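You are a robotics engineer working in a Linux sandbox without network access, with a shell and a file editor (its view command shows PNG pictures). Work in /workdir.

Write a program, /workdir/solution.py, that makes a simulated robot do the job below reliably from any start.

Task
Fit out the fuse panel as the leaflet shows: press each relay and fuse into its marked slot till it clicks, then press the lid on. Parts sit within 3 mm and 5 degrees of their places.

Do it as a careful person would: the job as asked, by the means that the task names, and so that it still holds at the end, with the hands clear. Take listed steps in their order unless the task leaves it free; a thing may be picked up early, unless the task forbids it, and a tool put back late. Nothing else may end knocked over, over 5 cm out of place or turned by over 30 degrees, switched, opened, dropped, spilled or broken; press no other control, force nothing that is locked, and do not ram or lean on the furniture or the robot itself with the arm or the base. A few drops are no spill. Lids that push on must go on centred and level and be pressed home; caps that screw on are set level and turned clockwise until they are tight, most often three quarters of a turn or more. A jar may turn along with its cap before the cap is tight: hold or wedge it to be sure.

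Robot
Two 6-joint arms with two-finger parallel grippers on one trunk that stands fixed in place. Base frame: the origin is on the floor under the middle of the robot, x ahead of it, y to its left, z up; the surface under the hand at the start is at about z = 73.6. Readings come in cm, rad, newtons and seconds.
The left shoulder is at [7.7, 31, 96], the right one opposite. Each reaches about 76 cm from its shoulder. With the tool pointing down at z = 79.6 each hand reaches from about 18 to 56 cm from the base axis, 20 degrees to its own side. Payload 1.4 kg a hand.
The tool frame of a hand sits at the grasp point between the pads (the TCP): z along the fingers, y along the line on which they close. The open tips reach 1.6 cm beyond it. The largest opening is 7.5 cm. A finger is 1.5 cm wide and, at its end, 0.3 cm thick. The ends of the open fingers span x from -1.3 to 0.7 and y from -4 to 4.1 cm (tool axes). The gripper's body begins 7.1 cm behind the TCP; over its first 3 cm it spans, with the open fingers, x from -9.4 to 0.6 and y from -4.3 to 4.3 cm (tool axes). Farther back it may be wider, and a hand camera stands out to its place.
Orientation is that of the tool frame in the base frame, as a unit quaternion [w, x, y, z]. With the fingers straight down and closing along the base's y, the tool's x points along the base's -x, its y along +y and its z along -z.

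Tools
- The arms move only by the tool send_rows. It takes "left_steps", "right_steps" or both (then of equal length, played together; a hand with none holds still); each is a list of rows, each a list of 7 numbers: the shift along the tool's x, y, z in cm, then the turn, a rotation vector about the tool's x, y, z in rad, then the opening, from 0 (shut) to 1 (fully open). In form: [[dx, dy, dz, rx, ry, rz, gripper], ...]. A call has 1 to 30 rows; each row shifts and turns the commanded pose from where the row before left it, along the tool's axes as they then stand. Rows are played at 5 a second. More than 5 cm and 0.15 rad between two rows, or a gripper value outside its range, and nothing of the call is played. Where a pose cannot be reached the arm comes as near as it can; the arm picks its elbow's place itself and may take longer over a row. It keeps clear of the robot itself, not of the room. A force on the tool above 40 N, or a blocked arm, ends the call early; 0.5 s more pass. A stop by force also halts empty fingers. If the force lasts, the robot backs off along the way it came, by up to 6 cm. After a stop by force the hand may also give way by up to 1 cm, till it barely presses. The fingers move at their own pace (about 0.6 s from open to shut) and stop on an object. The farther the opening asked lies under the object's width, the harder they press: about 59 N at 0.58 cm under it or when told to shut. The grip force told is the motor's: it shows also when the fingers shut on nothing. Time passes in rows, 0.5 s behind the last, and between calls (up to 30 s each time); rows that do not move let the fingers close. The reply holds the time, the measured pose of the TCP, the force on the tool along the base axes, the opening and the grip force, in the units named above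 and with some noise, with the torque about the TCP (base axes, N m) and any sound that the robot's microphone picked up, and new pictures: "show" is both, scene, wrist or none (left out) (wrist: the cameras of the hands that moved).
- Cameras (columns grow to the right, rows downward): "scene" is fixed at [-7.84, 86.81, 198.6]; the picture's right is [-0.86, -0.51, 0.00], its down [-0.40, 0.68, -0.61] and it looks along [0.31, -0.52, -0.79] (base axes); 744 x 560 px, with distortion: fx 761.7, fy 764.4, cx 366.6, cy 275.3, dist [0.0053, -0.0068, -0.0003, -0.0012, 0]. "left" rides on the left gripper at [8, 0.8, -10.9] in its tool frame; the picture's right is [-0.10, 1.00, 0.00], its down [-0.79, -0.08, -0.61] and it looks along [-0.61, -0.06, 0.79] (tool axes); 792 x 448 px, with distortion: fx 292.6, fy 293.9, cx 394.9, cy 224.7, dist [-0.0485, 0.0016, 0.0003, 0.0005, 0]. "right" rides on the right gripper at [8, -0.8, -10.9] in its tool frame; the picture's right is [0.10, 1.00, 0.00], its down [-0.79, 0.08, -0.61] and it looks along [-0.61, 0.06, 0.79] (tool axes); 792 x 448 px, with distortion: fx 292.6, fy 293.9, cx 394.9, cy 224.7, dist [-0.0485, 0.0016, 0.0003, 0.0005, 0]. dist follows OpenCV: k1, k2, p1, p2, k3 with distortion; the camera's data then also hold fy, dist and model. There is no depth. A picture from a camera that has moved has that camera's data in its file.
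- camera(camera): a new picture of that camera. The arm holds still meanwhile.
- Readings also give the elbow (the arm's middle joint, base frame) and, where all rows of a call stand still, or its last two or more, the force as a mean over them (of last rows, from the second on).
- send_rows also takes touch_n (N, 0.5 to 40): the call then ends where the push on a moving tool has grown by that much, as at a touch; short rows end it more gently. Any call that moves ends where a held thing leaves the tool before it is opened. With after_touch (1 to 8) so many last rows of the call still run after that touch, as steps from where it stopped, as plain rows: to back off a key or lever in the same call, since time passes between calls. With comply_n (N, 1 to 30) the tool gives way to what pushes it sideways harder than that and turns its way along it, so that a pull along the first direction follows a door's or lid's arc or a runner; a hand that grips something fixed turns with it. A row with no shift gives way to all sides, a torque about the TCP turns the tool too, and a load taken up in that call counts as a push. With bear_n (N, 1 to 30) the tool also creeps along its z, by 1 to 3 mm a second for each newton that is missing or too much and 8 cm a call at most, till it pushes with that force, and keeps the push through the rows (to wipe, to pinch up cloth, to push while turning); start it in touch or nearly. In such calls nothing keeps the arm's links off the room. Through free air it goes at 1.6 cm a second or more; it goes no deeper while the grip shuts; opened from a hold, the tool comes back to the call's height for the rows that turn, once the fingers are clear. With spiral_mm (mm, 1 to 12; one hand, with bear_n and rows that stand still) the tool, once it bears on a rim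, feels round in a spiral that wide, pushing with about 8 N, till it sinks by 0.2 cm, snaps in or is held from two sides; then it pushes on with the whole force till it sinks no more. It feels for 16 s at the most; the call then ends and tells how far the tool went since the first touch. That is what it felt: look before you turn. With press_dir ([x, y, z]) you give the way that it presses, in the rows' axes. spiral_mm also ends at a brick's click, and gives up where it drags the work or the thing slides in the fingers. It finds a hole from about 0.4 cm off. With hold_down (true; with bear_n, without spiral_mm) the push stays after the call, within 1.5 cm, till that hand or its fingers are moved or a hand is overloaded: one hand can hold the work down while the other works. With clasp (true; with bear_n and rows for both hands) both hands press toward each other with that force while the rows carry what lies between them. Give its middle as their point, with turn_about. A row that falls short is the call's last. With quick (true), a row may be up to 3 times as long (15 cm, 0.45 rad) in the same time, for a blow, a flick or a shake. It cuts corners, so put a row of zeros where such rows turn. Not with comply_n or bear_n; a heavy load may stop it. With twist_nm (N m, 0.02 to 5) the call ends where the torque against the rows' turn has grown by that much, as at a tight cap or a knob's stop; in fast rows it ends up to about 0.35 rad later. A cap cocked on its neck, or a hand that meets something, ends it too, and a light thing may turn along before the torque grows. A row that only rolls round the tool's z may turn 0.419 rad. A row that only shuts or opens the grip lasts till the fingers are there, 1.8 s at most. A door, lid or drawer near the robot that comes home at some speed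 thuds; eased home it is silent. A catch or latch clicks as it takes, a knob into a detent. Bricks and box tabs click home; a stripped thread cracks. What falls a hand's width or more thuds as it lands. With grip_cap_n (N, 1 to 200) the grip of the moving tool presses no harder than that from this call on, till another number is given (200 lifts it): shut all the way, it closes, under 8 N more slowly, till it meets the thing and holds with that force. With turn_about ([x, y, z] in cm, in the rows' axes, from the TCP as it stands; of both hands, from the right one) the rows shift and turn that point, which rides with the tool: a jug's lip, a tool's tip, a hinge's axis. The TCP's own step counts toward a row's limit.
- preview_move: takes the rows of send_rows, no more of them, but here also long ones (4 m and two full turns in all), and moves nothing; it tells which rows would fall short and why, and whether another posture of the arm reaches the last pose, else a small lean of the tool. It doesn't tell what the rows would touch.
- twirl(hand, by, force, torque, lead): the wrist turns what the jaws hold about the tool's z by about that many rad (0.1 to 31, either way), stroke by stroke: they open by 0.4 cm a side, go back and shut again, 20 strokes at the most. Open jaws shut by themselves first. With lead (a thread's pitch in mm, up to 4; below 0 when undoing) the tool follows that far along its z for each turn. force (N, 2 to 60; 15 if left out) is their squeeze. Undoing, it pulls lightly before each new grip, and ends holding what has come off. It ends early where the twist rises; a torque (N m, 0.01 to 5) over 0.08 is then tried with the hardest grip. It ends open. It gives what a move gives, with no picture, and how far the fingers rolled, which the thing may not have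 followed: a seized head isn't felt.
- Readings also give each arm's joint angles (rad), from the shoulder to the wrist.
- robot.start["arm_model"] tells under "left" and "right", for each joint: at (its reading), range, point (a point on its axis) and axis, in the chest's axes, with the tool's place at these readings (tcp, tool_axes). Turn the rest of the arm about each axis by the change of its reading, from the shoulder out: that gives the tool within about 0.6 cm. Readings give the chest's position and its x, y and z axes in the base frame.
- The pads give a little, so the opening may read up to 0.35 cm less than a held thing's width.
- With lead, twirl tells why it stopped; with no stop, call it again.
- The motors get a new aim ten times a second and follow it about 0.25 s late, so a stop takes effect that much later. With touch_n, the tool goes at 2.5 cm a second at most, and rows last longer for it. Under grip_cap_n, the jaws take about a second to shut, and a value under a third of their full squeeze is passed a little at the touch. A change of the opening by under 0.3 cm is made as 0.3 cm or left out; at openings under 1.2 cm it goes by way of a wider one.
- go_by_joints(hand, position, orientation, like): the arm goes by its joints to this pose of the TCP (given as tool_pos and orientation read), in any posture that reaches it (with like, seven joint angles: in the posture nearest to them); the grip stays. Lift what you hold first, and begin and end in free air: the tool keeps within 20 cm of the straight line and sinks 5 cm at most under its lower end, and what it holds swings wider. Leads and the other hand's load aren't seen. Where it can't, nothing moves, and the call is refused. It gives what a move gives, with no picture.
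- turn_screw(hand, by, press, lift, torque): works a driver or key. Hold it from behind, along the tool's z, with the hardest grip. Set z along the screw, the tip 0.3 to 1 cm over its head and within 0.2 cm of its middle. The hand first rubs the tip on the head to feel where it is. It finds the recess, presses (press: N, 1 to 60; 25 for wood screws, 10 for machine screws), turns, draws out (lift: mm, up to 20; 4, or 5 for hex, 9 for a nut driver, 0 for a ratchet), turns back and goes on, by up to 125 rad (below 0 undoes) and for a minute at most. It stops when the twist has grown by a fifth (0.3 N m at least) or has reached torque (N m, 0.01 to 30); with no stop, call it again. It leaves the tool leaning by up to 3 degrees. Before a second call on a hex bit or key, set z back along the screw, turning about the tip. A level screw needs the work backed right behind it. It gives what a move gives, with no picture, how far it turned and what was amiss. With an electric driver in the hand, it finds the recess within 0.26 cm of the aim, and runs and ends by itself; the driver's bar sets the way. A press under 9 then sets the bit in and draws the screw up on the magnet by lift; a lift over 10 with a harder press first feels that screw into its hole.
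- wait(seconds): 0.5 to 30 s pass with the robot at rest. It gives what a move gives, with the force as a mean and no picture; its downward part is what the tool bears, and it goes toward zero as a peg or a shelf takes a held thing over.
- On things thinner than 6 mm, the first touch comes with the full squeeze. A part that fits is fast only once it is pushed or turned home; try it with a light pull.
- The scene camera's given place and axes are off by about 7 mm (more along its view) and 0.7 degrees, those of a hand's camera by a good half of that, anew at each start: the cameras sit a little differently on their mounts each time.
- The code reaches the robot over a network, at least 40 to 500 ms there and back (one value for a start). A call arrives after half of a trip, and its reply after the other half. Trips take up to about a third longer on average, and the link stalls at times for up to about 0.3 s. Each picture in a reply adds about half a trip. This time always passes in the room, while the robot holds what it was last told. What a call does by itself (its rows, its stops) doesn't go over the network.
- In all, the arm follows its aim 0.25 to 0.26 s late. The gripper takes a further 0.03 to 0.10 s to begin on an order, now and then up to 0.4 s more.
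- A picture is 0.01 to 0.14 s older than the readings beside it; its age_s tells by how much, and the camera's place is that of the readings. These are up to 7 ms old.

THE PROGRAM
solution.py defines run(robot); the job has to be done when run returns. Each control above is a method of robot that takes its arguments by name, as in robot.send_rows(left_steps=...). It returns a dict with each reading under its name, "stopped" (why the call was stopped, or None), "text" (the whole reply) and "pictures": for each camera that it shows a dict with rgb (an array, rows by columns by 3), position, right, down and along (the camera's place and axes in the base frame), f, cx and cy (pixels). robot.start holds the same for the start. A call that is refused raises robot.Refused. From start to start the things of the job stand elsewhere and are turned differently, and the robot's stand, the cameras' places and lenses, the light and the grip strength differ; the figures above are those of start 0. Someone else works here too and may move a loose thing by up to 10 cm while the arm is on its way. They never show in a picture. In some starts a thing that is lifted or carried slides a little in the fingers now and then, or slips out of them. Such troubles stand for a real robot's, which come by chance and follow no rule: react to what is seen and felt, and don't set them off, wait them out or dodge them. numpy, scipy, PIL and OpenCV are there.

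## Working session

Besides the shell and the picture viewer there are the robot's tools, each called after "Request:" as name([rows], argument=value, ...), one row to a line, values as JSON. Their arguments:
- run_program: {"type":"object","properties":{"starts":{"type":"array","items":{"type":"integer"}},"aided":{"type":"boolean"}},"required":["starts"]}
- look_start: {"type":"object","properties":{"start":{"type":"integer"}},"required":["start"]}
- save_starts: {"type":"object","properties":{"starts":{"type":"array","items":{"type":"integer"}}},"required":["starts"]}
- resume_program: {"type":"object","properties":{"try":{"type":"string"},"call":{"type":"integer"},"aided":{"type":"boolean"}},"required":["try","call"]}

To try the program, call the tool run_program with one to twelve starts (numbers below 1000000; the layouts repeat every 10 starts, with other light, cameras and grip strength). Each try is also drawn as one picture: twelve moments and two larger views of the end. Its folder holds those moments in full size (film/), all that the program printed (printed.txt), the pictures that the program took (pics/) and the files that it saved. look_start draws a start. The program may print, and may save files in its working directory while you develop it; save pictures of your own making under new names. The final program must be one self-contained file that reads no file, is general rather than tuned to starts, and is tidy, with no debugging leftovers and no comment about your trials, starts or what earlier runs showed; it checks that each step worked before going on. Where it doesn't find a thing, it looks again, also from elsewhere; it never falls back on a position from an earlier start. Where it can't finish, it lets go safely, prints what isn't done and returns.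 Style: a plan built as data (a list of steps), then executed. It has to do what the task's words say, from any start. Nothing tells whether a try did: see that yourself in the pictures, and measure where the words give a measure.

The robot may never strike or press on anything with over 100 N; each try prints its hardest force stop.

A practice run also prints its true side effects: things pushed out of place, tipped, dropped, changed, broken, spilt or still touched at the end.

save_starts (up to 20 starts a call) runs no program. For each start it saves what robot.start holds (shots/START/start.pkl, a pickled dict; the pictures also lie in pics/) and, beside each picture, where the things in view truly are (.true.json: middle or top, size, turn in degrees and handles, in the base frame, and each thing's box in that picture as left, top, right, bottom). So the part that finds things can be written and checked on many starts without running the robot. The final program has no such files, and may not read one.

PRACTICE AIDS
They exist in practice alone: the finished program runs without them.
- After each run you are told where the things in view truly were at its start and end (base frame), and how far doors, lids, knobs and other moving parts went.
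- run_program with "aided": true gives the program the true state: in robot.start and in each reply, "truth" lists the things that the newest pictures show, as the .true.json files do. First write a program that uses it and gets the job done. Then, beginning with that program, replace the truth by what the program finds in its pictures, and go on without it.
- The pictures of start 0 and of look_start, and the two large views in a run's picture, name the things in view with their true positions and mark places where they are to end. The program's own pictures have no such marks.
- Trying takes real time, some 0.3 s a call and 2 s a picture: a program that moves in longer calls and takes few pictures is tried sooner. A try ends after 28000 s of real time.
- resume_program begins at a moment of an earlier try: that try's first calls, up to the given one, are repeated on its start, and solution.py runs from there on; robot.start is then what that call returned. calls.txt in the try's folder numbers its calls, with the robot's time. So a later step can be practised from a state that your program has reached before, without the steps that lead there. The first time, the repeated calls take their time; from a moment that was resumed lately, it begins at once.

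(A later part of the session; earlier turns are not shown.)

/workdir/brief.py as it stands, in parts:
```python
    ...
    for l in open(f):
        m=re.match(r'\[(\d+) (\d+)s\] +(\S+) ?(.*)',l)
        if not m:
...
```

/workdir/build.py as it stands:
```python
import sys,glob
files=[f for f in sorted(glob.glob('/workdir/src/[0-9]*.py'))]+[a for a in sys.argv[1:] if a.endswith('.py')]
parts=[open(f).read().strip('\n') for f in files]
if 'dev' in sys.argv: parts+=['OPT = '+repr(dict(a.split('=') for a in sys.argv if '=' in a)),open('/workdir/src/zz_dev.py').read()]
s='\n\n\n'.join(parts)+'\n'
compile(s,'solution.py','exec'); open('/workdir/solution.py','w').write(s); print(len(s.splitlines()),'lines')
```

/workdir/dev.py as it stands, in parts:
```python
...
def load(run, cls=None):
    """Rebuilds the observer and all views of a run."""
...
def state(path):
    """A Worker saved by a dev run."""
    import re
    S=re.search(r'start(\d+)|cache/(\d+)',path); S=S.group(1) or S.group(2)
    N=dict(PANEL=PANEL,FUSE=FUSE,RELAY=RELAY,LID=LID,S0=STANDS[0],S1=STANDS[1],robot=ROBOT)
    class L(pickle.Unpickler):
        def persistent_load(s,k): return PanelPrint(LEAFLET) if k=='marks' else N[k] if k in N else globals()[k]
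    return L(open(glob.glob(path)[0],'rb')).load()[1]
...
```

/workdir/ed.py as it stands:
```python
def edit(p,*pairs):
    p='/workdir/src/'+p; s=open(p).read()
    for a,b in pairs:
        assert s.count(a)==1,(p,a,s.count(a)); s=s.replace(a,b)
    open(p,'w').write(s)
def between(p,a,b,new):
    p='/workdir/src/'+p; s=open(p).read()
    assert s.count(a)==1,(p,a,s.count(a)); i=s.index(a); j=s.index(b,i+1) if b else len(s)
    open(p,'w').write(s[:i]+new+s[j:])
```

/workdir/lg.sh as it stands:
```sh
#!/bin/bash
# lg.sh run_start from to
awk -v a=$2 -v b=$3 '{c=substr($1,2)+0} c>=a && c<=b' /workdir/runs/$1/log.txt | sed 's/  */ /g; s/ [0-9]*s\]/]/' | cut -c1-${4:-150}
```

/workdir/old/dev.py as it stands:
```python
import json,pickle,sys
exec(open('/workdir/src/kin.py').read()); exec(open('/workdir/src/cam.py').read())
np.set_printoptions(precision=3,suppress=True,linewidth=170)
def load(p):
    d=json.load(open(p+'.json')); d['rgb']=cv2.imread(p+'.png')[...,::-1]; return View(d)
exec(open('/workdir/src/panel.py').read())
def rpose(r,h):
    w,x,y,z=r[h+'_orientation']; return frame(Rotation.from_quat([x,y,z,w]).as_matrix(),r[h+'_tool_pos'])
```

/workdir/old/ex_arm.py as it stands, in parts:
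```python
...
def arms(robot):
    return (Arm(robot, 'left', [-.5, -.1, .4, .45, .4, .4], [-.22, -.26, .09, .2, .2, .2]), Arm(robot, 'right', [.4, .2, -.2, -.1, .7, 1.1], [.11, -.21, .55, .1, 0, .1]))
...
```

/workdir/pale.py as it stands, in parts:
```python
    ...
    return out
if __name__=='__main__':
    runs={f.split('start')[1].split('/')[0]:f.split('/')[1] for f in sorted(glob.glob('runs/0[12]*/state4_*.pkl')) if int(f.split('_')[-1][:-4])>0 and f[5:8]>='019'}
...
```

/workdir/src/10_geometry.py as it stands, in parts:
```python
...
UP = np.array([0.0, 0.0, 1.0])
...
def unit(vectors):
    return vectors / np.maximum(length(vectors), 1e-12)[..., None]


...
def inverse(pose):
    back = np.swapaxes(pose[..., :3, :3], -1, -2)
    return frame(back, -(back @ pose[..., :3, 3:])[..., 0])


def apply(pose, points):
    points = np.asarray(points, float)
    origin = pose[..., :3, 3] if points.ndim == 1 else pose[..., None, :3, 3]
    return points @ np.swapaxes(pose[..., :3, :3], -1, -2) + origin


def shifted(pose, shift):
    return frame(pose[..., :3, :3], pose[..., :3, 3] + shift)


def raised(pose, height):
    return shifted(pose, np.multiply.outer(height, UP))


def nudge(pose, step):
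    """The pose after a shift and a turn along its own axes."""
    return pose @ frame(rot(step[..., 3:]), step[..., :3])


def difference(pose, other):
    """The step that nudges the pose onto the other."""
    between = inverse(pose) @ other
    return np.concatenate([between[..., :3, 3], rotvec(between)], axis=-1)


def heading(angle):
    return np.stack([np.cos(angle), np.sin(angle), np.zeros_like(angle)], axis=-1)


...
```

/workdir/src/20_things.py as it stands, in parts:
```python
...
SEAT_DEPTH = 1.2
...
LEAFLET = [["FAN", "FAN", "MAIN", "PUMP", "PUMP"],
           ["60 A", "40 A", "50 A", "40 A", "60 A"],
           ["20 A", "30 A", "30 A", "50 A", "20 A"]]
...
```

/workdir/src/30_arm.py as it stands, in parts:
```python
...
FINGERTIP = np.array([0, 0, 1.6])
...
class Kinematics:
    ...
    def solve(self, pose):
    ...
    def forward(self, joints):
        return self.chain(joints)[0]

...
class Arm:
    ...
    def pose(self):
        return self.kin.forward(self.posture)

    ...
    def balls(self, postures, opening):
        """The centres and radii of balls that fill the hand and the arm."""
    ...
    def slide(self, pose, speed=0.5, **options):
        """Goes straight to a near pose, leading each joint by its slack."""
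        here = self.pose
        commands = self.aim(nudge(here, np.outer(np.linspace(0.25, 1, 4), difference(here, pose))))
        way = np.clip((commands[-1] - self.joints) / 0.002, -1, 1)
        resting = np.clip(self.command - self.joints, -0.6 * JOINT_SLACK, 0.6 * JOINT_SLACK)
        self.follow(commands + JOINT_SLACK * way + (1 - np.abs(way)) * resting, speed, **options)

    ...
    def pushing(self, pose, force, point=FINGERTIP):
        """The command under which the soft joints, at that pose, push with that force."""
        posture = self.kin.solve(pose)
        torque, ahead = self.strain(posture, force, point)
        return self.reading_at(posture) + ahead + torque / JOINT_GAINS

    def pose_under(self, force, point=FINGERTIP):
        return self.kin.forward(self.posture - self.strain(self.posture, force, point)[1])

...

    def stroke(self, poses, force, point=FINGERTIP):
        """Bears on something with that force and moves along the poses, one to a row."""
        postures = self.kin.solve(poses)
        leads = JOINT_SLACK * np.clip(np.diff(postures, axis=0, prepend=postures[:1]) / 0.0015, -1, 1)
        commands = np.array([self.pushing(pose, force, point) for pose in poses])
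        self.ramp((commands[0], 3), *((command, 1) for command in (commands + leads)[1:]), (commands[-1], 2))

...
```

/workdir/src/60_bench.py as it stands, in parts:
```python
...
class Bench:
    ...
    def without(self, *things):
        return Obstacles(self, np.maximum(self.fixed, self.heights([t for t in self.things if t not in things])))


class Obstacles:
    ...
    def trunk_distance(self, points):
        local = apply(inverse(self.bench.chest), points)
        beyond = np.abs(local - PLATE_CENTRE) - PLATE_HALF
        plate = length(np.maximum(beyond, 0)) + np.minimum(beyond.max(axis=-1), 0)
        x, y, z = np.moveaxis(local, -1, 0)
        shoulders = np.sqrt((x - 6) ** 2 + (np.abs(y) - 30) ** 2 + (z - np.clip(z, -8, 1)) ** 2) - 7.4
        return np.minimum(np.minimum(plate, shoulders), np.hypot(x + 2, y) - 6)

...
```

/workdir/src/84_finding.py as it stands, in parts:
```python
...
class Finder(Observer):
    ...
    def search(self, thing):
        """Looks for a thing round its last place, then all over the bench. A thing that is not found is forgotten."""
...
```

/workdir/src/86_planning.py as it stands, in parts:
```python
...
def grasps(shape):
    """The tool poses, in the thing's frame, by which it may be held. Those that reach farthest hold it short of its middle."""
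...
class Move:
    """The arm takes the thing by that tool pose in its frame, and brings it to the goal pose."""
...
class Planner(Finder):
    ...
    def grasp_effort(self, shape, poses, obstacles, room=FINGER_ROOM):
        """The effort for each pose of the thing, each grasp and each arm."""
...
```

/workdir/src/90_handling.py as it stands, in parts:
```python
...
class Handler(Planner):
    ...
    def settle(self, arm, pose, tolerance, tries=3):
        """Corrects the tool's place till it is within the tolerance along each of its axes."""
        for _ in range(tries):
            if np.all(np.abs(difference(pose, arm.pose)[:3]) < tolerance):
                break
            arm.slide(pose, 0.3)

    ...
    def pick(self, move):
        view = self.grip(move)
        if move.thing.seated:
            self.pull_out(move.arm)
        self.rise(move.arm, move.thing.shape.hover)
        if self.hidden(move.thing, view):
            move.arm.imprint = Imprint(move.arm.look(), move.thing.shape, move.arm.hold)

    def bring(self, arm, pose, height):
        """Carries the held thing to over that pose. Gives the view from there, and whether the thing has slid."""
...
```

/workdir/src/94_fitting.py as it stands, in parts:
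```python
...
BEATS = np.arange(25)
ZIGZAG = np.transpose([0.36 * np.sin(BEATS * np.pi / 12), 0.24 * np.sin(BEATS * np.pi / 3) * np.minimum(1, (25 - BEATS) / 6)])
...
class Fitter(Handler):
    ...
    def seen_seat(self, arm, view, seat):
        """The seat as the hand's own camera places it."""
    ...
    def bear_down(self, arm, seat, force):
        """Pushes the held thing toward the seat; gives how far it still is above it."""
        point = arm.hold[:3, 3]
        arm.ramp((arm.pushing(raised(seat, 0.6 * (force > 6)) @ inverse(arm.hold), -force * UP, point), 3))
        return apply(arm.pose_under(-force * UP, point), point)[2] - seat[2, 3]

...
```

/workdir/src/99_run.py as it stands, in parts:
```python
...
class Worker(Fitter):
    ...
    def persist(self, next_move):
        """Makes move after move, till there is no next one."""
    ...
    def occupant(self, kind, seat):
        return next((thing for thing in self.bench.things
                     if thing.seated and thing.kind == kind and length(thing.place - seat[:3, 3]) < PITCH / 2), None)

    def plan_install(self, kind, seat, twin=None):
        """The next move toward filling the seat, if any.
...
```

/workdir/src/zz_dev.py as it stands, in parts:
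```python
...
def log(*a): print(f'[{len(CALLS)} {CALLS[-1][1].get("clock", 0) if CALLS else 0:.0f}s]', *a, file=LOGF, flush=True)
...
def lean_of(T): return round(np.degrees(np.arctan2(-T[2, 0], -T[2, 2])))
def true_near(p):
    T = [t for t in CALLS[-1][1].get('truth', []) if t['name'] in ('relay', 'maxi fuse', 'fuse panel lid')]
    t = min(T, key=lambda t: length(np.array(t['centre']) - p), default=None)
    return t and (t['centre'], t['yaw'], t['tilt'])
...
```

```bash
cd /workdir && grep -h "would meet\|short by" runs/02[3-5]_*/log.txt | cut -c1-330 | head -30
```

```text
[516 1184s]   !! None ["left hand out of reach, approached as far as the arm can: row 2 (row 2: the arm would meet the robot's body; short by 0.8 cm and 0.017 rad)"]
[521 1195s]   !! None ["left hand out of reach, approached as far as the arm can: row 2 (row 2: the arm would meet the robot's body; short by 0.6 cm and 0.017 rad)"]
[526 1207s]   !! None ["left hand out of reach, approached as far as the arm can: row 2 (row 2: the arm would meet the robot's body; short by 0.5 cm and 0.017 rad)"]
[550 1266s]   !! None ["left hand out of reach, approached as far as the arm can: row 2 (row 2: the arm would meet the robot's body; short by 0.4 cm and 0.017 rad)"]
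[556 1279s]   !! None ["left hand out of reach, approached as far as the arm can: row 2 (row 2: the arm would meet the robot's body; short by 0.4 cm and 0.017 rad)"]
[562 1292s]   !! None ["left hand out of reach, approached as far as the arm can: row 2 (row 2: the arm would meet the robot's body; short by 0.6 cm and 0.017 rad)"]
[585 1340s]   !! None ["left hand out of reach, approached as far as the arm can: row 3 (row 3: the arm would meet the robot's body; short by 1.5 cm and 0.052 rad)"]
[591 1353s]   !! None ["left hand out of reach, approached as far as the arm can: row 3 (row 3: the arm would meet the robot's body; short by 1.7 cm and 0.052 rad)"]
[597 1366s]   !! None ["left hand out of reach, approached as far as the arm can: row 2 (row 2: the arm would meet the robot's body; short by 0.3 cm and 0.017 rad)"]
[295 882s]   !! None ["left hand out of reach, approached as far as the arm can: row 2 (row 2: the arm would meet the robot's body; short by 1.2 cm and 0.035 rad)"]
[449 1271s]   !! None ["left hand out of reach, approached as far as the arm can: row 1 (row 1: the arm would meet the robot's body; short by 1.1 cm and 0.035 rad)"]
[289 819s]   !! None ["right hand out of reach, approached as far as the arm can: row 1 (row 1: the arm would meet the robot's body; short by 1.1 cm and 0.035 rad)"]
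[329 907s]   !! None ["right hand out of reach, approached as far as the arm can: row 1 (row 1: the arm would meet the robot's body; short by 1.2 cm and 0.035 rad)"]
[335 922s]   !! None ["right hand out of reach, approached as far as the arm can: row 1 (row 1: the arm would meet the robot's body; short by 0.9 cm and 0.035 rad)"]
[367 1018s]   !! None ["right hand out of reach, approached as far as the arm can: row 1 (row 1: the arm would meet the robot's body; short by 0.9 cm and 0.035 rad)"]
[374 1034s]   !! None ["right hand out of reach, approached as far as the arm can: row 1 (row 1: the arm would meet the robot's body; short by 1.1 cm and 0.035 rad)"]
[380 1049s]   !! None ["right hand out of reach, approached as far as the arm can: row 1 (row 1: the arm would meet the robot's body; short by 1.0 cm and 0.035 rad)"]
[402 1103s]   !! None ["right hand out of reach, approached as far as the arm can: row 1 (row 1: the arm would meet the robot's body; short by 1.1 cm and 0.035 rad)"]
[440 1216s]   !! None ["right hand out of reach, approached as far as the arm can: row 1 (row 1: the arm would meet the robot's body; short by 0.4 cm and 0.017 rad)"]
[447 1232s]   !! None ["right hand out of reach, approached as far as the arm can: row 1 (row 1: the arm would meet the robot's body; short by 1.1 cm and 0.052 rad)"]
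[453 1247s]   !! None ["right hand out of reach, approached as far as the arm can: row 1 (row 1: the arm would meet the robot's body; short by 1.1 cm and 0.035 rad)"]
[475 1301s]   !! None ["right hand out of reach, approached as far as the arm can: row 1 (row 1: the arm would meet the robot's body; short by 1.2 cm and 0.035 rad)"]
[762 1682s]   !! None ["right hand out of reach, approached as far as the arm can: row 2 (row 2: the arm would meet the robot's body; short by 1.4 cm and 0.052 rad)", 'heard: snap']
```

```bash
cd /workdir && ./lg.sh 025_start4 500 529 170 | grep -v snap; echo; ./lg.sh 025_start79 312 342 170 | grep -v snap; echo;  ./lg.sh 025_start64 280 315 170 | grep -v snap
```

```text
[504] MOVE fit 40 A left 2.6 lean -37 53 [35.84 35.88 75.53] [28.37 57.93 80.13] rest 0
[508] settled [-0.09 -0.21 -0.02 0.52 0.08 0.66]
[510] picked 2.77 [ 0.04 -0. -0.15 -0.26 0.09 0. ]
[512] seat [-0.02 -0.02 -0.01 -0.02 -0.01 -0.09]
[514] settled [-0.22 0.1 -0.01 -0.2 0.01 0.08]
[515] rub [0.45 0.01] ([29.2, 57.6, 79.9], 150.0, 6)
[516] !! None ["left hand out of reach, approached as far as the arm can: row 2 (row 2: the arm would meet the robot's body; short by 0.8 cm and 0.017 rad)"]
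[517] SETBACK the left arm stopped: out of reach
[518] bear 4 0.57 [ 0.07 -0.04 0.46 -0.02 0.27 -0.54] [-4.0, -5.4, 11.1] ([29.1, 57.6, 79.9], 150.0, 7)
[519] settled [-0.12 -0.04 -0.05 -0.1 0.04 0.07]
[520] rub [ 0.48 -0.03] ([29.1, 57.6, 79.9], 150.0, 7)
[521] !! None ["left hand out of reach, approached as far as the arm can: row 2 (row 2: the arm would meet the robot's body; short by 0.6 cm and 0.017 rad)"]
[522] SETBACK the left arm stopped: out of reach
[523] bear 4 0.54 [ 0.08 0.01 0.43 0.07 -0.01 -0.24] [-3.2, -4.5, 13.5] ([29.1, 57.6, 79.9], 150.0, 7)
[524] settled [-0.01 -0.09 -0.07 0.23 0.21 -0.02]
[525] rub [ 0.41 -0.01] ([29.2, 57.6, 79.8], 150.0, 5)
[526] !! None ["left hand out of reach, approached as far as the arm can: row 2 (row 2: the arm would meet the robot's body; short by 0.5 cm and 0.017 rad)"]
[527] SETBACK the left arm stopped: out of reach
[528] bear 4 0.48 [ 0.09 -0.1 0.38 -0.15 -0.05 0. ] [-3.8, -3.5, 12.7] ([29.1, 57.6, 79.8], 150.0, 7)
[528] SETBACK the 40 A does not go in
[529] MOVE put_down 40 A left 0.2 lean -37 -37 [35.88 35.97 75.53] [35.88 35.97 75.53] rest 0

[317] MOVE fit 50 A right 1.6 lean -37 53 [41.82 3.95 75.57] [ 37.92 -43.49 80.17] rest 0
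[321] settled [ 0. 0.13 -0.05 -0.36 -0.06 -0.44]
[323] picked 2.8 [-0.04 0.01 -0.02 -0.18 -0.06 -0. ]
[325] seat [ 0.02 0.01 -0.04 0.07 -0.06 -0.19]
[326] settled [ 0.15 -0.06 0.12 0.34 0.42 0.07]
[327] rub [0.15 0.1 ] ([36.1, -44.3, 80.6], 56.0, 0)
[328] bear 8.0 0.91 [-0.1 -0.14 0.62 -0.17 0.24 0.08] [2.9, -1.6, 4.4] ([36.4, -44.4, 80.2], 56.0, 1)
[329] !! None ["right hand out of reach, approached as far as the arm can: row 1 (row 1: the arm would meet the robot's body; short by 1.2 cm and 0.035 rad)"]
[330] SETBACK the right arm stopped: out of reach
[331] bear 4 0.60 [-0.19 -0.12 0.5 -0.08 0.9 0.16] [-5.8, 1.3, 7.3] ([36.4, -44.4, 80.0], 56.0, 2)
[332] settled [-0.16 0.01 -0.04 0.02 -0.4 0.25]
[333] rub [0.03 0.02] ([36.2, -44.4, 80.5], 56.0, 3)
[334] bear 8.0 0.67 [ 0.14 -0.05 0.39 -0.22 -0.59 0.08] [-1.0, 0.2, 5.0] ([36.3, -44.3, 80.1], 56.0, 4)
[335] !! None ["right hand out of reach, approached as far as the arm can: row 1 (row 1: the arm would meet the robot's body; short by 0.9 cm and 0.035 rad)"]
[336] SETBACK the right arm stopped: out of reach
[337] bear 4 0.48 [0.02 0.03 0.37 0.03 0.37 0.03] [-6.9, 3.2, 11.0] ([36.3, -44.3, 80.0], 56.0, 4)
[338] settled [-0.06 0. -0.11 -0.19 -0.12 0.01]
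[339] rub [ 0.28 -0.03] ([36.1, -44.1, 80.6], 56.0, 5)
[340] bear 8.0 1.16 [ 0.21 -0.11 0.87 -0.29 -0.22 0.45] [-5.3, 1.8, 17.7] ([36.1, -44.1, 80.6], 56.0, 6)
[341] bear 4 0.59 [-0.16 -0.02 0.48 0.18 0.67 0.19] [-7.0, 2.3, 10.3] ([36.3, -44.2, 80.1], 56.0, 7)
[341] SETBACK the 50 A does not go in
[342] MOVE put_down 50 A right 0.2 lean -37 -37 [41.64 3.95 75.57] [41.64 3.95 75.57] rest 0

[280] MOVE fit 60 A left 1.5 lean -37 53 [51.73 43.93 74.64] [44.04 25.75 79.24] rest 0
[284] settled [ 0.02 -0.07 -0.07 -0.07 -0.1 -0.17]
[286] picked 2.79 [-0.06 -0.04 -0.14 -0.06 -0.1 -0. ]
[288] seat [-0.03 -0.11 -0.03 0.01 0.09 0.19]
[290] settled [ 0.09 0.01 -0.03 0.02 0.01 0.05]
[291] rub [0.38 0.1 ] ([44.5, 25.4, 79.0], 105.0, 4)
[292] bear 8.0 0.69 [ 0.17 -0.03 0.41 0.21 -1.11 -0.38] [3.5, 3.5, 4.0] ([44.5, 25.4, 78.9], 105.0, 4)
[293] bear 13.0 0.59 [ 0.38 -0.13 0.07 0.07 -1.32 -0.51] [3.1, 0.1, 12.8] ([44.5, 25.4, 78.9], 105.0, 5)
[294] bear 18.0 0.54 [ 0.71 -0.15 -0.25 -0.3 -1.96 -0.67] [1.5, 0.9, 15.0] ([44.5, 25.4, 78.8], 105.0, 5)
[295] !! None ["left hand out of reach, approached as far as the arm can: row 2 (row 2: the arm would meet the robot's body; short by 1.2 cm and 0.035 rad)"]
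[296] SETBACK the left arm stopped: out of reach
[297] bear 4 0.43 [ 0.1 -0.05 0.32 0.05 -0.03 -0.26] [-4.2, 0.7, 9.6] ([44.5, 25.4, 78.8], 105.0, 5)
[298] bear 0.5 0.42 [-0.06 -0.14 0.41 -0.02 0.48 0.12] [-0.4, -0.3, 5.8] ([44.5, 25.4, 78.8], 105.0, 4)
[300] MOVE push 60 A left 0.4 lean 12 12 [44.04 25.75 79.64] [44.04 25.75 79.64] rest 0
[304] settled [ 0.06 0.14 0.08 -0.28 0.17 0.06]
[306] bear 11.2 0.38 [ 0.09 -0.02 0.23 -0.03 -0.31 -0.41] [0.7, -0.4, 9.8] ([44.6, 25.5, 78.8], 105.0, 1)
[307] bear 18.2 0.25 [ 0.16 -0.05 0.01 -0.06 -0.41 -0.3 ] [2.1, 0.0, 13.6] ([44.6, 25.5, 78.7], 105.0, 1)
[308] bear 25.2 -0.03 [ 0.45 -0.22 -0.6 -0.49 -1.09 -0.21] [3.2, -1.3, 20.7] ([44.6, 25.4, 78.3], 105.0, 0)
[309] bear 4 -0.09 [-0.01 0.02 -0.14 -0.23 0.01 -0.38] [7.3, 0.4, 1.9] ([44.6, 25.4, 78.3], 105.0, 0)
[310] bear 0.5 -0.05 [-0. 0.04 -0.06 -0.13 0.07 -0.4 ] [2.2, 0.4, 0.3] ([44.6, 25.4, 78.3], 105.0, 0)
[312] STEP 11 fit 40 A into slot 2 of row 2
[312] MOVE carry 40 A left 3.4 lean 12 12 [37.85 2.96 74.64] [34. 4. 74.64] rest 0
```

```bash
cd /workdir && cat > /tmp/a.py <<'E'
from dev import *
for run,calls in (('025_start4',[516,521,550,585]),('025_start64',[295,449]),('025_start79',[289,329,440]),('025_start83',[762])):
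    d=pickle.load(open(f'runs/{run}/log.pkl','rb')); W=state(f'runs/{run}/state4_*.pkl'); ob=W.bench.without()
    M={m[0]:m for m in d['moves']}
    for c in calls:
        kw,r=d['calls'][c-1]; n='left' if 'left_steps' in kw else 'right'; a=W.arms[n=='right']
        prev=M[c-1][2][-1]; P=a.nominal.forward(prev); out=[]
        for row in [[0]*7]+kw[n+'_steps']:
            P=nudge(P,np.array(row[:6],float)); q=a.nominal.solve(P)
            k=a.kin; a.kin=a.nominal; C,R=a.balls(q,a.width); a.kin=k
            t=ob.trunk_distance(C)-R; t[-7:-4]=9
            out.append((round(float(t.min()),2),int(t.argmin())-len(t)))
        T=a.nominal.forward(M[c-1][3])
        print(run,c,out,'lean',round(np.degrees(np.arctan2(-T[2,0],-T[2,2]))),'cmd',round(np.degrees(np.arctan2(-P[2,0],-P[2,2]))),'camera dir',T[:2,0],T[:3,3],P[:3,3]-T[:3,3],M[c-1][3])
E
python3 - < /tmp/a.py
```

```text
025_start4 516 [(0.25, -9), (-0.54, -9), (-1.34, -9), (-1.86, -9)] lean 54 cmd 43 camera dir [-0.29 -0.52] [27.96 56.91 82.46] [-3.13 -3.55 -4.17] [ 0.81  0.14  2.48 -0.39  0.2  -0.15]
025_start4 521 [(0.25, -9), (-0.55, -9), (-1.36, -9), (-1.87, -9)] lean 54 cmd 43 camera dir [-0.29 -0.52] [27.94 56.88 82.4 ] [-3.14 -3.53 -4.1 ] [ 0.8   0.14  2.48 -0.4   0.21 -0.15]
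025_start4 550 [(0.56, -9), (0.37, -9), (0.42, -9), (0.31, -10)] lean 62 cmd 50 camera dir [-0.22 -0.41] [28.08 57.09 82.39] [-3.07 -3.37 -4.83] [ 0.79  0.25  2.59 -0.77  0.23 -0.13]
025_start4 585 [(1.12, -9), (1.01, -9), (0.92, -10), (0.23, -10)] lean 65 cmd 53 camera dir [-0.21 -0.37] [28.14 57.1  82.4 ] [-3.1  -3.31 -4.98] [ 0.78  0.3   2.61 -0.88  0.25 -0.12]
025_start64 295 [(0.28, -9), (-0.16, -9), (-0.35, -9), (-0.49, -9)] lean 53 cmd 23 camera dir [-0.58 -0.18] [42.08 24.63 80.34] [-13.32   2.63  -7.96] [-0.3   0.3   2.36 -0.36  0.44 -0.38]
025_start64 449 [(-0.66, -9), (-0.74, -9), (-0.75, -9), (-0.79, -9)] lean 53 cmd 32 camera dir [-0.57 -0.19] [38.47 23.56 80.81] [-9.58  2.53 -6.24] [-0.38  0.19  2.48 -0.35  0.49 -0.46]
025_start79 289 [(-0.97, -9), (-1.65, -9), (-1.83, -9), (-1.95, -9)] lean 49 cmd 24 camera dir [-0.58  0.31] [ 37.75 -39.6   80.09] [-10.79   2.66  -6.21] [-0.17  0.2   2.46 -0.32 -0.31  0.22]
025_start79 329 [(-1.01, -9), (-1.74, -9), (-1.84, -9), (-1.88, -9)] lean 50 cmd 30 camera dir [-0.56  0.31] [ 35.49 -43.26  80.74] [-7.97  3.21 -5.5 ] [-0.34  0.14  2.54 -0.41 -0.19  0.11]
025_start79 440 [(1.28, -2), (1.13, -2), (0.99, -2), (0.41, -10)] lean 60 cmd 40 camera dir [-0.44  0.22] [ 35.4  -43.12  80.17] [-7.52  2.74 -6.24] [-0.31  0.33  2.68 -0.91 -0.24  0.08]
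025_start83 762 [(-0.49, -9), (-1.21, -9), (-1.53, -9), (-1.72, -9)] lean 52 cmd 17 camera dir [-0.6   0.13] [ 43.12 -34.24  81.04] [-15.1    1.81  -8.82] [-0.1   0.27  2.37 -0.42 -0.05  0.07]
```

```bash
cd /workdir && ./lg.sh 025_start4 262 490 150 | grep -v "snap [0-9]\|spot\|settled"
```

```text
[263] picked 2.77 [ 0.04 0.01 -0.11 -0.02 0.17 -0. ]
[269] MOVE fit 60 A left 1.2 lean -37 53 [37.64 25.95 75.53] [39.83 51.38 80.13] rest 0
[275] picked 2.81 [ 0.16 -0.03 -0.14 -0.09 -0.01 0. ]
[277] seat [-0.01 -0.06 0. -0.2 0.02 0.11]
[280] rub [0.17 0.14] ([40.6, 51.1, 80.0], 150.0, 0)
[281] bear 8.0 0.65 [ 0.08 -0.08 0.37 0.33 -0.97 -0.49] [3.7, 1.1, 5.0] ([40.6, 51.1, 79.8], 150.0, 0)
[282] bear 13.0 0.54 [ 0.23 -0.32 0.02 -0.15 -1.22 -0.25] [1.8, 2.5, 11.6] ([40.6, 51.1, 79.7], 150.0, 0)
[283] !! None ['heard: snap']
[283] bear 18.0 0.23 [ 0.52 -0.5 -0.57 -0.76 -2.17 -0.31] [5.1, 3.1, 12.4] ([40.6, 51.1, 79.3], 150.0, 0)
[284] bear 4 0.11 [-0.01 -0.12 -0. -0.09 -0.77 -0.04] [-2.2, 2.4, 6.3] ([40.6, 51.1, 79.3], 150.0, 0)
[285] bear 0.5 0.05 [-0.07 -0.09 0.04 -0.17 0.05 0. ] [-2.9, -1.2, 2.6] ([40.6, 51.1, 79.3], 150.0, 1)
[287] MOVE fit 60 A left 1.1 lean 12 12 [39.83 51.38 80.13] [24.55 60.11 80.13] rest 0
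[296] !! None ['heard: pop']
[297] picked 2.81 [-0.15 -0.06 0.14 0. 0.1 -0.02]
[299] seat [-0.01 0.01 -0.05 0.04 0.13 -0.02]
[302] rub [ 0.21 -0.02] ([25.3, 59.6, 80.4], 151.0, 0)
[303] bear 8.0 1.06 [ 0.05 0.04 0.97 -0.08 -0.02 0.01] [-2.9, -1.2, 12.8] ([25.3, 59.6, 80.4], 151.0, 1)
[304] bear 4 1.06 [ 0. 0.04 1.01 -0.07 0.18 0.01] [1.6, 3.7, 11.6] ([25.3, 59.6, 80.4], 151.0, 1)
[306] rub [0.29 0.03] ([25.3, 59.6, 80.4], 151.0, 0)
[307] bear 8.0 1.12 [ 0.07 -0.01 1.02 -0.08 -0.04 -0. ] [2.6, 6.4, 9.0] ([25.2, 59.6, 80.4], 151.0, 1)
[308] bear 4 1.06 [ 0.02 -0.01 1.01 -0.07 0.25 -0.01] [-1.0, -3.0, 10.3] ([25.2, 59.6, 80.4], 151.0, 1)
[310] rub [ 0.42 -0.05] ([25.2, 59.5, 80.4], 151.0, 0)
[311] bear 8.0 1.09 [ 0.07 -0.05 1. -0.08 -0.49 0.08] [2.1, 3.7, 10.8] ([25.1, 59.4, 80.4], 151.0, 0)
[312] bear 4 1.04 [ 0.08 -0.05 0.99 -0.07 -0.09 0.09] [-0.5, -1.8, 10.7] ([25.1, 59.4, 80.4], 150.0, 1)
[312] SETBACK the 60 A does not go in
[313] MOVE put_down 60 A left 9.4 lean 12 12 [39.84 51.48 80.13] [39.84 51.48 80.13] rest 0
[332] MOVE carry 60 A left 4.1 lean 25 25 [40.54 52.12 79.53] [30. 32. 75.53] rest 0
[340] picked 2.81 [ 0.1 -0.06 0.09 0.01 -0.06 0.01]
[346] MOVE fit 60 A left 1.2 lean -37 53 [29.6 31.93 75.53] [39.83 51.38 80.13] rest 0
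[352] picked 2.81 [ 0.03 0.01 -0.02 -0.14 0.05 0. ]
[354] seat [ 0. -0.02 0.02 -0.16 0. 0.03]
[357] rub [0.01 0.17] ([40.7, 51.1, 80.1], 150.0, 1)
[358] bear 8.0 0.57 [ 0.19 -0.06 0.28 0.25 -0.82 -0.47] [-1.0, 1.5, 5.9] ([40.7, 51.1, 79.8], 150.0, 1)
[359] bear 13.0 0.56 [ 0.33 -0.17 0.04 -0.02 -1.41 -0.24] [0.2, 2.5, 11.3] ([40.7, 51.1, 79.7], 150.0, 1)
[360] !! None ['heard: snap']
[360] bear 18.0 0.09 [ 0.58 -0.44 -0.71 -0.42 -2.25 -0.31] [5.5, 2.8, 13.1] ([40.6, 51.1, 79.3], 150.0, 1)
[361] bear 4 -0.02 [-0.01 -0.19 -0.14 -0.03 -0.66 0.01] [0.7, 0.5, 5.1] ([40.6, 51.1, 79.3], 150.0, 1)
[362] bear 0.5 -0.03 [ 0. -0.1 -0.04 0.09 -0.28 0.04] [-1.5, 3.5, -1.9] ([40.6, 51.1, 79.3], 150.0, 0)
[364] MOVE fit 60 A left 1.2 lean 24 24 [39.83 51.38 80.13] [24.55 60.11 80.13] rest 0
[373] !! None ['heard: pop']
[374] picked 2.81 [-0.23 -0.08 0.16 0. 0.05 -0.01]
[376] seat [-0.02 -0.02 -0.03 0.01 0.13 -0.01]
[379] rub [ 0.16 -0.07] ([25.3, 59.7, 80.4], 149.0, 0)
[380] bear 8.0 1.05 [ 0.14 -0.04 0.91 0.06 -0.48 0.09] [-2.1, -4.7, 12.9] ([25.3, 59.7, 80.4], 149.0, 0)
[381] bear 13.0 1.09 [ 0.23 -0.11 0.87 0.03 -0.42 0.19] [2.0, 0.0, 15.3] ([25.3, 59.7, 80.4], 149.0, 0)
[382] bear 4 1.03 [ 0.08 -0.09 0.97 0.1 0.03 0.18] [-2.2, -5.2, 12.2] ([25.3, 59.7, 80.4], 149.0, 0)
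[384] rub [ 0.22 -0.03] ([25.4, 59.7, 80.4], 149.0, 0)
[385] bear 8.0 1.09 [ 0.08 -0.02 0.95 0.11 -0.01 0.04] [0.8, 1.4, 11.0] ([25.4, 59.6, 80.4], 149.0, 0)
[386] bear 4 1.03 [ 0.04 -0.04 0.97 0.07 0.06 0.07] [-0.9, -3.7, 12.3] ([25.4, 59.6, 80.4], 149.0, 0)
[388] rub [ 0.14 -0.02] ([25.3, 59.8, 80.4], 149.0, 1)
[389] bear 8.0 1.07 [ 0.12 -0.12 0.93 -0.04 -0.29 -0.02] [-0.8, -4.0, 12.5] ([25.3, 59.8, 80.4], 149.0, 0)
[390] bear 4 1.01 [ 0.03 -0.11 0.95 0.01 0.08 0.08] [-2.0, -6.0, 12.4] ([25.3, 59.8, 80.4], 149.0, 0)
[390] SETBACK the 60 A does not go in
[391] MOVE put_down 60 A left 9.4 lean 24 24 [39.77 51.43 80.13] [39.77 51.43 80.13] rest 0
[397] MOVE carry 60 A left 5.0 lean 0 0 [38.6 69.02 75.53] [34. 28. 75.53] rest 0
[403] picked 2.81 [-0. 0.01 0.04 -0.06 0.41 0.01]
[409] MOVE fit 60 A left 2.4 lean -37 53 [33.8 27.91 75.53] [39.83 51.38 80.13] rest 0
[415] picked 2.77 [ 0.02 0.01 -0.17 0.02 -0.2 0.01]
[417] seat [-0. -0.09 -0.01 -0.23 0.01 0.14]
[420] rub [-0.69 0.19] ([40.7, 51.0, 79.8], 150.0, 5)
[421] bear 8.0 1.33 [-0.34 0.26 1.03 0.82 0.86 0.58] [-2.1, -0.5, 7.4] ([40.8, 51.0, 79.7], 150.0, 7)
[422] bear 4 1.11 [-0.82 0.19 0.98 1.38 2.28 0.72] [-4.7, -1.0, 6.7] ([40.8, 51.0, 79.7], 150.0, 7)
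[425] rub [-0.73 0.21] ([40.7, 50.9, 79.7], 150.0, 8)
[426] bear 8.0 1.37 [-0.31 0.2 1.07 0.77 0.78 0.38] [-0.5, -0.1, 7.8] ([40.8, 51.0, 79.7], 150.0, 8)
[427] bear 4 1.13 [-0.68 0.25 1.01 1.31 1.76 0.6 ] [-1.2, 0.3, 7.1] ([40.8, 51.0, 79.7], 150.0, 8)
[430] rub [-0.77 0.19] ([40.8, 50.9, 79.8], 150.0, 8)
[431] bear 8.0 1.31 [-0.38 0.15 1.01 1. 0.99 0.52] [0.0, 0.2, 6.8] ([40.8, 51.0, 79.7], 150.0, 8)
[432] bear 4 1.13 [-0.75 0.16 1.01 1.31 1.71 0.82] [-1.1, 0.6, 6.4] ([40.8, 51.0, 79.7], 150.0, 8)
[432] SETBACK the 60 A does not go in
[433] MOVE put_down 60 A left 0.1 lean -37 -37 [33.78 27.87 75.53] [33.78 27.87 75.53] rest 0
[442] MOVE fit 60 A left 4.5 lean -26 64 [33.98 27.69 75.53] [39.83 51.38 80.13] rest 0
[448] picked 2.81 [ 0.09 -0.01 0.01 -0.19 0.13 0. ]
[450] seat [ 0.01 -0.08 0.04 -0.16 -0.02 0.03]
[453] rub [-0.85 -0.09] ([40.7, 51.1, 79.6], 150.0, 1)
[454] bear 8.0 1.47 [-0.11 0.21 1.15 0.84 1.14 0.13] [-4.5, -1.2, 13.4] ([41.3, 52.0, 80.8], 151.0, 2)
[455] bear 4 1.19 [-0.58 0.3 1.06 1.73 2.11 0.72] [-1.2, -0.3, 6.1] ([41.5, 52.4, 80.6], 151.0, 3)
[458] rub [-0.71 0.01] ([40.7, 51.0, 79.4], 150.0, 5)
[459] bear 8.0 1.48 [-0.21 -0.19 1.16 0.69 0.85 0.67] [-2.1, -1.3, 13.1] ([41.0, 52.1, 80.8], 151.0, 1)
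[460] bear 4 1.24 [-0.58 -0. 1.11 1.57 2.15 0.99] [-0.2, -0.5, 7.0] ([41.3, 52.4, 80.6], 151.0, 3)
[463] !! None ['heard: snap']
[463] rub [-0.74 -0.09] ([40.7, 51.0, 79.4], 150.0, 5)
[464] bear 8.0 1.46 [-0.15 -0.1 1.14 0.44 0.8 0.67] [-1.2, 0.0, 9.6] ([41.0, 52.1, 80.8], 151.0, 1)
[465] bear 4 1.21 [-0.6 0.07 1.09 1.16 1.99 0.94] [-1.6, 0.0, 7.0] ([41.3, 52.4, 80.6], 151.0, 3)
[466] bear 0.5 1.18 [-0.68 0.09 1.16 1.44 2.31 1.1 ] [-0.6, 0.1, 2.1] ([41.3, 52.5, 80.6], 151.0, 3)
[468] MOVE fit 60 A left 1.7 lean 0 0 [39.83 51.38 80.13] [24.55 60.11 80.13] rest 0
[477] !! None ['heard: pop']
[479] picked 2.85 [-0.13 0. 0.05 0. 0.28 0. ]
[481] seat [ 0.01 0.05 -0.03 0.18 0.12 0.03]
[483] rub [0.19 0.11] ([25.5, 59.9, 80.1], 150.0, 2)
[484] bear 8.0 0.50 [-0.09 -0.01 0.4 0.33 0.08 -0.07] [0.2, -0.5, 6.4] ([25.5, 59.9, 79.8], 150.0, 2)
[485] bear 13.0 0.30 [-0.07 -0.01 0.15 0.33 0.21 0.04] [-0.3, 0.0, 12.0] ([25.5, 59.9, 79.6], 150.0, 2)
[486] !! None ['heard: snap']
[486] bear 18.0 0.03 [-0.12 -0.04 -0.18 0.26 0.29 0.16] [1.5, 1.0, 13.8] ([25.5, 59.9, 79.3], 150.0, 2)
[487] bear 4 0.01 [-0.17 -0.05 -0.04 0.26 0.4 0.08] [-0.2, -1.2, 3.4] ([25.5, 59.9, 79.3], 150.0, 2)
[488] bear 0.5 0.03 [-0.11 -0.06 0.02 0.26 0.29 0.08] [-1.2, -2.6, -0.6] ([25.5, 59.9, 79.3], 150.0, 2)
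[490] STEP 11 fit 40 A into slot 2 of row 2
[490] MOVE carry 40 A left 4.6 lean 12 12 [36.2 39.61 75.53] [36. 36. 75.53] rest 0
```

```bash
cd /workdir && cat > fits.py <<'E'
"""fits.py runs... : statistics of fits"""
import sys,glob,re,numpy as np
np.set_printoptions(precision=2,suppress=True,linewidth=200)
vec=lambda s:np.array(s.replace(',',' ').split(),float)
def fits(runs):
    F=[]
    for run in runs:
      for f in sorted(glob.glob(f'/workdir/runs/{run}_start*/log.txt')):
        cur=None
        for l in open(f):
            m=re.match(r'\[(\d+) (\d+)s\] +(\S+) ?(.*)',l)
            if not m: continue
            c,t,k,r=m.groups(); B=re.findall(r'\[([^\[\]]*)\]',r)
            if k=='MOVE':
                cur=None
                if r.startswith('fit'):
                    kind=re.match(r'fit (.*) (left|right)',r).group(1)
                    cur=dict(run=f.split('/')[-2],call=int(c),kind=kind,lean=[int(x) for x in re.search(r'lean (\S+) (\S+)',r).groups()],X=' X ' in r,rubs=[],bears=[],snap=False,goal=vec(B[1]),arm=r.split(kind)[1].split()[0]); F.append(cur)
            if cur is None: continue
            if k=='picked': cur['picked']=vec(B[0])
            if k=='rub': cur['rubs'].append(vec(B[0])); cur['bears'].append([])
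            if k=='bear' and cur['bears']: cur['bears'][-1].append((float(r.split()[0]),float(r.split()[1]),vec(B[0])))
            if k=='!!' and 'snap' in r: cur['snap']=True
    return [f for f in F if f['rubs']]
if __name__=='__main__':
    F=fits(sys.argv[1:])
    for name,sel in (('fuse',lambda f:f['kind'][0].isdigit()),('relay',lambda f:f['kind'].isupper() and not f['kind'][0].isdigit() and not f['X']),('relayX',lambda f:f['kind'].isupper() and not f['kind'][0].isdigit() and f['X']),('lid',lambda f:f['kind']=='lid')):
        G=[f for f in F if sel(f)]
        if not G: continue
        print(name,len(G),'rubs',np.bincount([len(f['rubs']) for f in G]),'no snap',sum(not f['snap'] for f in G))
        R=np.array([f['rubs'][-1] for f in G if f['snap']]); print('  rub end mean',R.mean(0),'sd',R.std(0),'pct',np.percentile(np.abs(R),[90,99],axis=0).ravel())
        R=np.array([f['bears'][-1][-1][2][:3] for f in G if f['snap'] and f['bears'][-1]]); print('  final mean',R.mean(0),'sd',R.std(0),'pct',np.percentile(np.abs(R),[90,99],axis=0).ravel())
        H=np.array([f['bears'][-1][0][1] for f in G if f['snap'] and f['bears'][-1]]); print('  height at 8 N in',np.percentile(H,[1,10,50,90,99,100]))
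        H=np.array([b[0][1] for f in G for b in f['bears'][:-1] if b]); print('  height at 8 N out',np.sort(H))
        for f in G:
            if len(f['rubs'])>1: print('   ',f['run'],f['call'],f['kind'],f['lean'],f['snap'],[(r.tolist(),[b[1] for b in B]) for r,B in zip(f['rubs'],f['bears'])])
E
python3 fits.py 02[1235]
```

```text
fuse 195 rubs [  0 182   1  12] no snap 18
  rub end mean [0.06 0.02] sd [0.09 0.09] pct [0.16 0.15 0.22 0.25]
  final mean [0.04 0.01 0.02] sd [0.08 0.09 0.1 ] pct [0.13 0.14 0.08 0.18 0.23 0.15]
  height at 8 N in [0.47 0.57 0.65 0.75 0.85 1.46]
  height at 8 N out [0.37 0.4  0.42 0.43 0.54 0.57 0.67 0.71 0.72 0.74 0.75 0.85 0.91 1.05 1.06 1.09 1.12 1.15 1.19 1.22 1.23 1.33 1.37 1.47 1.48]
    021_start18 536 20 A [-29, 61] True [([-0.09, 0.1], [1.22, 1.11]), ([-0.04, -0.04], [1.15, 1.07]), ([-0.08, 0.07], [0.6, 0.48, 0.06, -0.03, -0.01])]
    025_start4 287 60 A [12, 12] False [([0.21, -0.02], [1.06, 1.06]), ([0.29, 0.03], [1.12, 1.06]), ([0.42, -0.05], [1.09, 1.04])]
    025_start4 364 60 A [24, 24] False [([0.16, -0.07], [1.05, 1.09, 1.03]), ([0.22, -0.03], [1.09, 1.03]), ([0.14, -0.02], [1.07, 1.01])]
    025_start4 409 60 A [-37, 53] False [([-0.69, 0.19], [1.33, 1.11]), ([-0.73, 0.21], [1.37, 1.13]), ([-0.77, 0.19], [1.31, 1.13])]
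    025_start4 442 60 A [-26, 64] True [([-0.85, -0.09], [1.47, 1.19]), ([-0.71, 0.01], [1.48, 1.24]), ([-0.74, -0.09], [1.46, 1.21, 1.18])]
    025_start4 504 40 A [-37, 53] False [([0.45, 0.01], [0.57]), ([0.48, -0.03], [0.54]), ([0.41, -0.01], [0.48])]
    025_start4 538 40 A [-29, 61] False [([0.08, 0.11], [0.43]), ([0.19, -0.0], [0.4]), ([0.18, -0.13], [0.41])]
    025_start4 571 40 A [-26, 64] False [([0.11, -0.01], [0.37]), ([0.25, 0.09], [0.42]), ([0.37, -0.07], [0.43])]
    025_start57 371 40 A [-37, 53] True [([-0.01, -0.11], [1.23, 1.14]), ([0.13, 0.14], [0.69, 0.46, 0.14, 0.2, 0.09, 0.07])]
    025_start79 317 50 A [-37, 53] False [([0.15, 0.1], [0.91, 0.6]), ([0.03, 0.02], [0.67, 0.48]), ([0.28, -0.03], [1.16, 0.59])]
    025_start79 352 50 A [-29, 61] False [([-0.03, -0.02], [0.74, 0.48]), ([0.04, 0.05], [0.75, 0.48]), ([0.06, -0.01], [0.66, 0.48])]
    025_start79 389 50 A [-37, 53] False [([0.06, 0.04], [0.72, 0.55]), ([0.08, -0.04], [1.19, 0.55]), ([0.29, 0.03], [1.14, 0.57])]
    025_start79 425 50 A [-26, 64] False [([0.05, -0.01], [0.71, 0.52]), ([0.42, 0.13], [0.85, 0.58]), ([0.36, 0.13], [0.77, 0.54])]
relay 49 rubs [ 0 43  1  5] no snap 5
  rub end mean [-0.01  0.02] sd [0.08 0.06] pct [0.13 0.11 0.16 0.17]
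  final mean [ 0.   -0.03  0.07] sd [0.06 0.07 0.09] pct [0.09 0.12 0.2  0.16 0.2  0.23]
  height at 8 N in [0.53 0.62 0.74 0.84 0.91 0.93]
  height at 8 N out [1.1  1.11 1.12 1.13 1.15 1.15 1.16 1.33 1.39 1.39 1.39]
    021_start15 299 PUMP [53, 53] False [([-0.1, 0.18], [1.39, 1.25]), ([-0.02, 0.09], [1.33, 1.24]), ([-0.09, 0.09], [1.35, 1.21])]
    021_start15 334 PUMP [53, 53] False [([-0.18, -0.24], [1.13, 1.04]), ([-0.13, -0.01], [1.11, 1.05]), ([-0.06, 0.04], [1.12, 1.1])]
    021_start45 277 PUMP [42, 42] True [([0.17, -0.1], [1.15, 1.09]), ([-0.01, 0.05], [0.71, 0.5, 0.4, 0.26, 0.06, -0.01])]
    025_start25 168 FAN [48, 48] False [([0.0, -0.03], [1.39, 1.26]), ([0.05, -0.05], [1.39, 1.27]), ([0.17, -0.11], [1.35, 1.26])]
    025_start79 123 MAIN [24, 24] False [([-0.32, 0.01], [1.16, 1.12]), ([-0.18, -0.02], [1.15, 1.12]), ([-0.09, 0.07], [1.15, 1.09])]
    025_start79 154 MAIN [12, 12] True [([-0.35, -0.01], [1.12, 1.04]), ([-0.12, 0.0], [1.1, 1.06]), ([0.08, -0.06], [0.54, 0.48, 0.39, 0.16, -0.04, -0.05])]
relayX 57 rubs [ 0 53  1  3] no snap 3
  rub end mean [ 0.02 -0.07] sd [0.07 0.09] pct [0.11 0.17 0.22 0.24]
  final mean [-0.02  0.    0.13] sd [0.05 0.08 0.12] pct [0.09 0.11 0.29 0.16 0.21 0.42]
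  height at 8 N in [0.5  0.56 0.66 0.84 0.94 0.96]
  height at 8 N out [1.03 1.16 1.17 1.17 1.17 1.49 1.55]
    021_start16 268 PUMP [-29, 61] False [([0.3, -0.37], [1.16, 1.09]), ([0.34, -0.39], [1.17, 1.08]), ([0.39, -0.16], [1.13, 1.02])]
    021_start9 117 FAN [-37, 53] True [([-0.2, 0.1], [1.17, 1.19]), ([0.06, -0.14], [0.56, 0.4, 0.31, 0.23, 0.18, 0.1])]
    025_start22 158 FAN [-37, 53] True [([-0.26, 0.09], [1.49, 1.5]), ([-0.22, -0.03], [1.55, 1.46]), ([0.32, -0.09], [0.83, 0.76, 0.51, 0.24, 0.19])]
    025_start25 85 FAN [48, -42] False [([-0.04, 0.16], [1.17, 1.11]), ([-0.1, 0.08], [1.03, 1.01, 0.93]), ([-0.12, 0.06], [0.93, 1.03, 0.87])]
lid 17 rubs [ 0 13  0  4] no snap 4
  rub end mean [-0.14 -0.01] sd [0.23 0.08] pct [0.35 0.1  0.43 0.21]
  final mean [0.01 0.05 0.01] sd [0.12 0.1  0.08] pct [0.2  0.15 0.14 0.21 0.33 0.15]
  height at 8 N in [0.13 0.17 0.23 0.43 0.47 0.47]
  height at 8 N out [1.32 1.33 1.6  1.63 1.82 1.97 4.52 4.67]
    021_start19 531 lid [61, 61] False [([-2.14, 0.85], [4.67, 4.45]), ([-1.75, 0.04], [4.52, 4.44]), ([-1.84, -0.25], [4.61, 4.35])]
    021_start45 647 lid [42, 42] False [([1.69, -7.47], [1.97, 1.93]), ([2.05, -7.68], [1.82, 1.74]), ([2.18, -7.67], [1.56, 1.63])]
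    021_start9 547 lid [61, 61] False [([-2.29, 7.74], [1.6, 1.47]), ([-2.27, 8.0], [1.33, 1.42]), ([-2.23, 7.83], [1.5, 1.36])]
    021_start9 597 lid [48, 48] False [([-2.46, 7.68], [1.63, 1.46]), ([-2.61, 7.93], [1.32, 1.26]), ([-2.64, 7.93], [1.29, 1.11])]
```

```bash
cd /workdir
cat > /tmp/a.py <<'E'
from ed import *
edit('30_arm.py',('''    def stroke(self, poses, force, point=FINGERTIP):
        """Bears on something with that force and moves along the poses, one to a row."""''','''    def stroke(self, poses, forces, point=FINGERTIP):
        """Bears on something with those forces and moves along the poses, one to a row."""'''),
('''[self.pushing(pose, force, point) for pose in poses]''','''[self.pushing(pose, force, point) for pose, force in zip(poses, np.broadcast_to(forces, (len(poses), 3)))]'''))
E
python3 - < /tmp/a.py
cat > ex20.py <<'E'
def experiment(W):
    S = int(os.getcwd().split('start')[-1])
    row, col, lean = {4: (1, 4, 12), 79: (0, 2, 12), 64: (1, 1, 0), 21: (1, 2, 24), 38: (0, 1, 0), 30: (2, 2, 53), 22: (0, 3, 34), 25: (1, 3, -12)}[S]
    kind, seat = LEAFLET[row][col], W.seat(row, col)
    W.persist(lambda: W.plan_install(kind, seat))
    thing = W.occupant(kind, seat); holds = grasps(thing.shape)
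    costs = W.grasp_effort(thing.shape, thing.pose[None], W.bench.without(thing), .9)[0]
    costs = costs + np.array([abs(lean_of(thing.pose @ h) - lean) for h in holds])[:, None]
    g, side = np.unravel_index(costs.argmin(), costs.shape); arm = W.arms[side]
    goal = thing.pose; log('LEAN', lean_of(goal @ holds[g]))
    W.pick(Move(0, 'fit', thing, arm, holds[g], goal))
    view, _ = W.bring(arm, goal, 5); seat = W.seen_seat(arm, view, goal)
    point = apply(arm.hold, arm.load.shape.points[:, 2].min() * UP)
    rng = np.random.default_rng(S); Z = ZIGZAG; V = unit(np.gradient(Z, axis=0)) * (BEATS < 24)[:, None]
    M = dict(A=(0 * Z, 2.5), B=(2.5 * Z, 2.5), C=(5 * Z, 2.5), D=(0 * Z, 1 + 3 * np.cos(BEATS * np.pi / 2)), E=(Z * [1, 6], 2.5), F=(1.0 * V, 2.5), G=(0 * Z, np.linspace(-.5, 2.5, 25)))
    for trial in range(12):
        off = heading(trial * 2.4 + S) * (.2 + .1 * (trial % 2)); res = []
        for name, (side, down) in M.items():
            s = shifted(seat, seat[:3, :3] @ off)
            mouth = raised(s, SEAT_DEPTH) @ inverse(arm.hold)
            arm.slide(raised(mouth, 0.5))
            W.settle(arm, raised(mouth, 0.4), [0.2, 0.1, 0.2], 2)
            p0 = difference(seat, arm.pose @ arm.hold)[:3]
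            arm.stroke(shifted(mouth, Z @ s[:3, :2].T), side @ s[:3, :2].T - np.multiply.outer(down, UP), point)
            s = shifted(s, (apply(arm.pose_under(-2.5 * UP, point), point) - apply(mouth, point)) * [1, 1, 0])
            h = W.bear_down(arm, s, 4)
            log('TRIAL', trial, name, off[:2], p0, difference(seat, s)[:2], f'{h:.2f}', true_near(seat[:3, 3]))
            arm.slide(raised(arm.pose_under(-4 * UP, point), 2.2 - h))
E
python3 build.py dev cache=1 setbacks=8 cap=1600 ex20.py
```

```text
2178 lines
```

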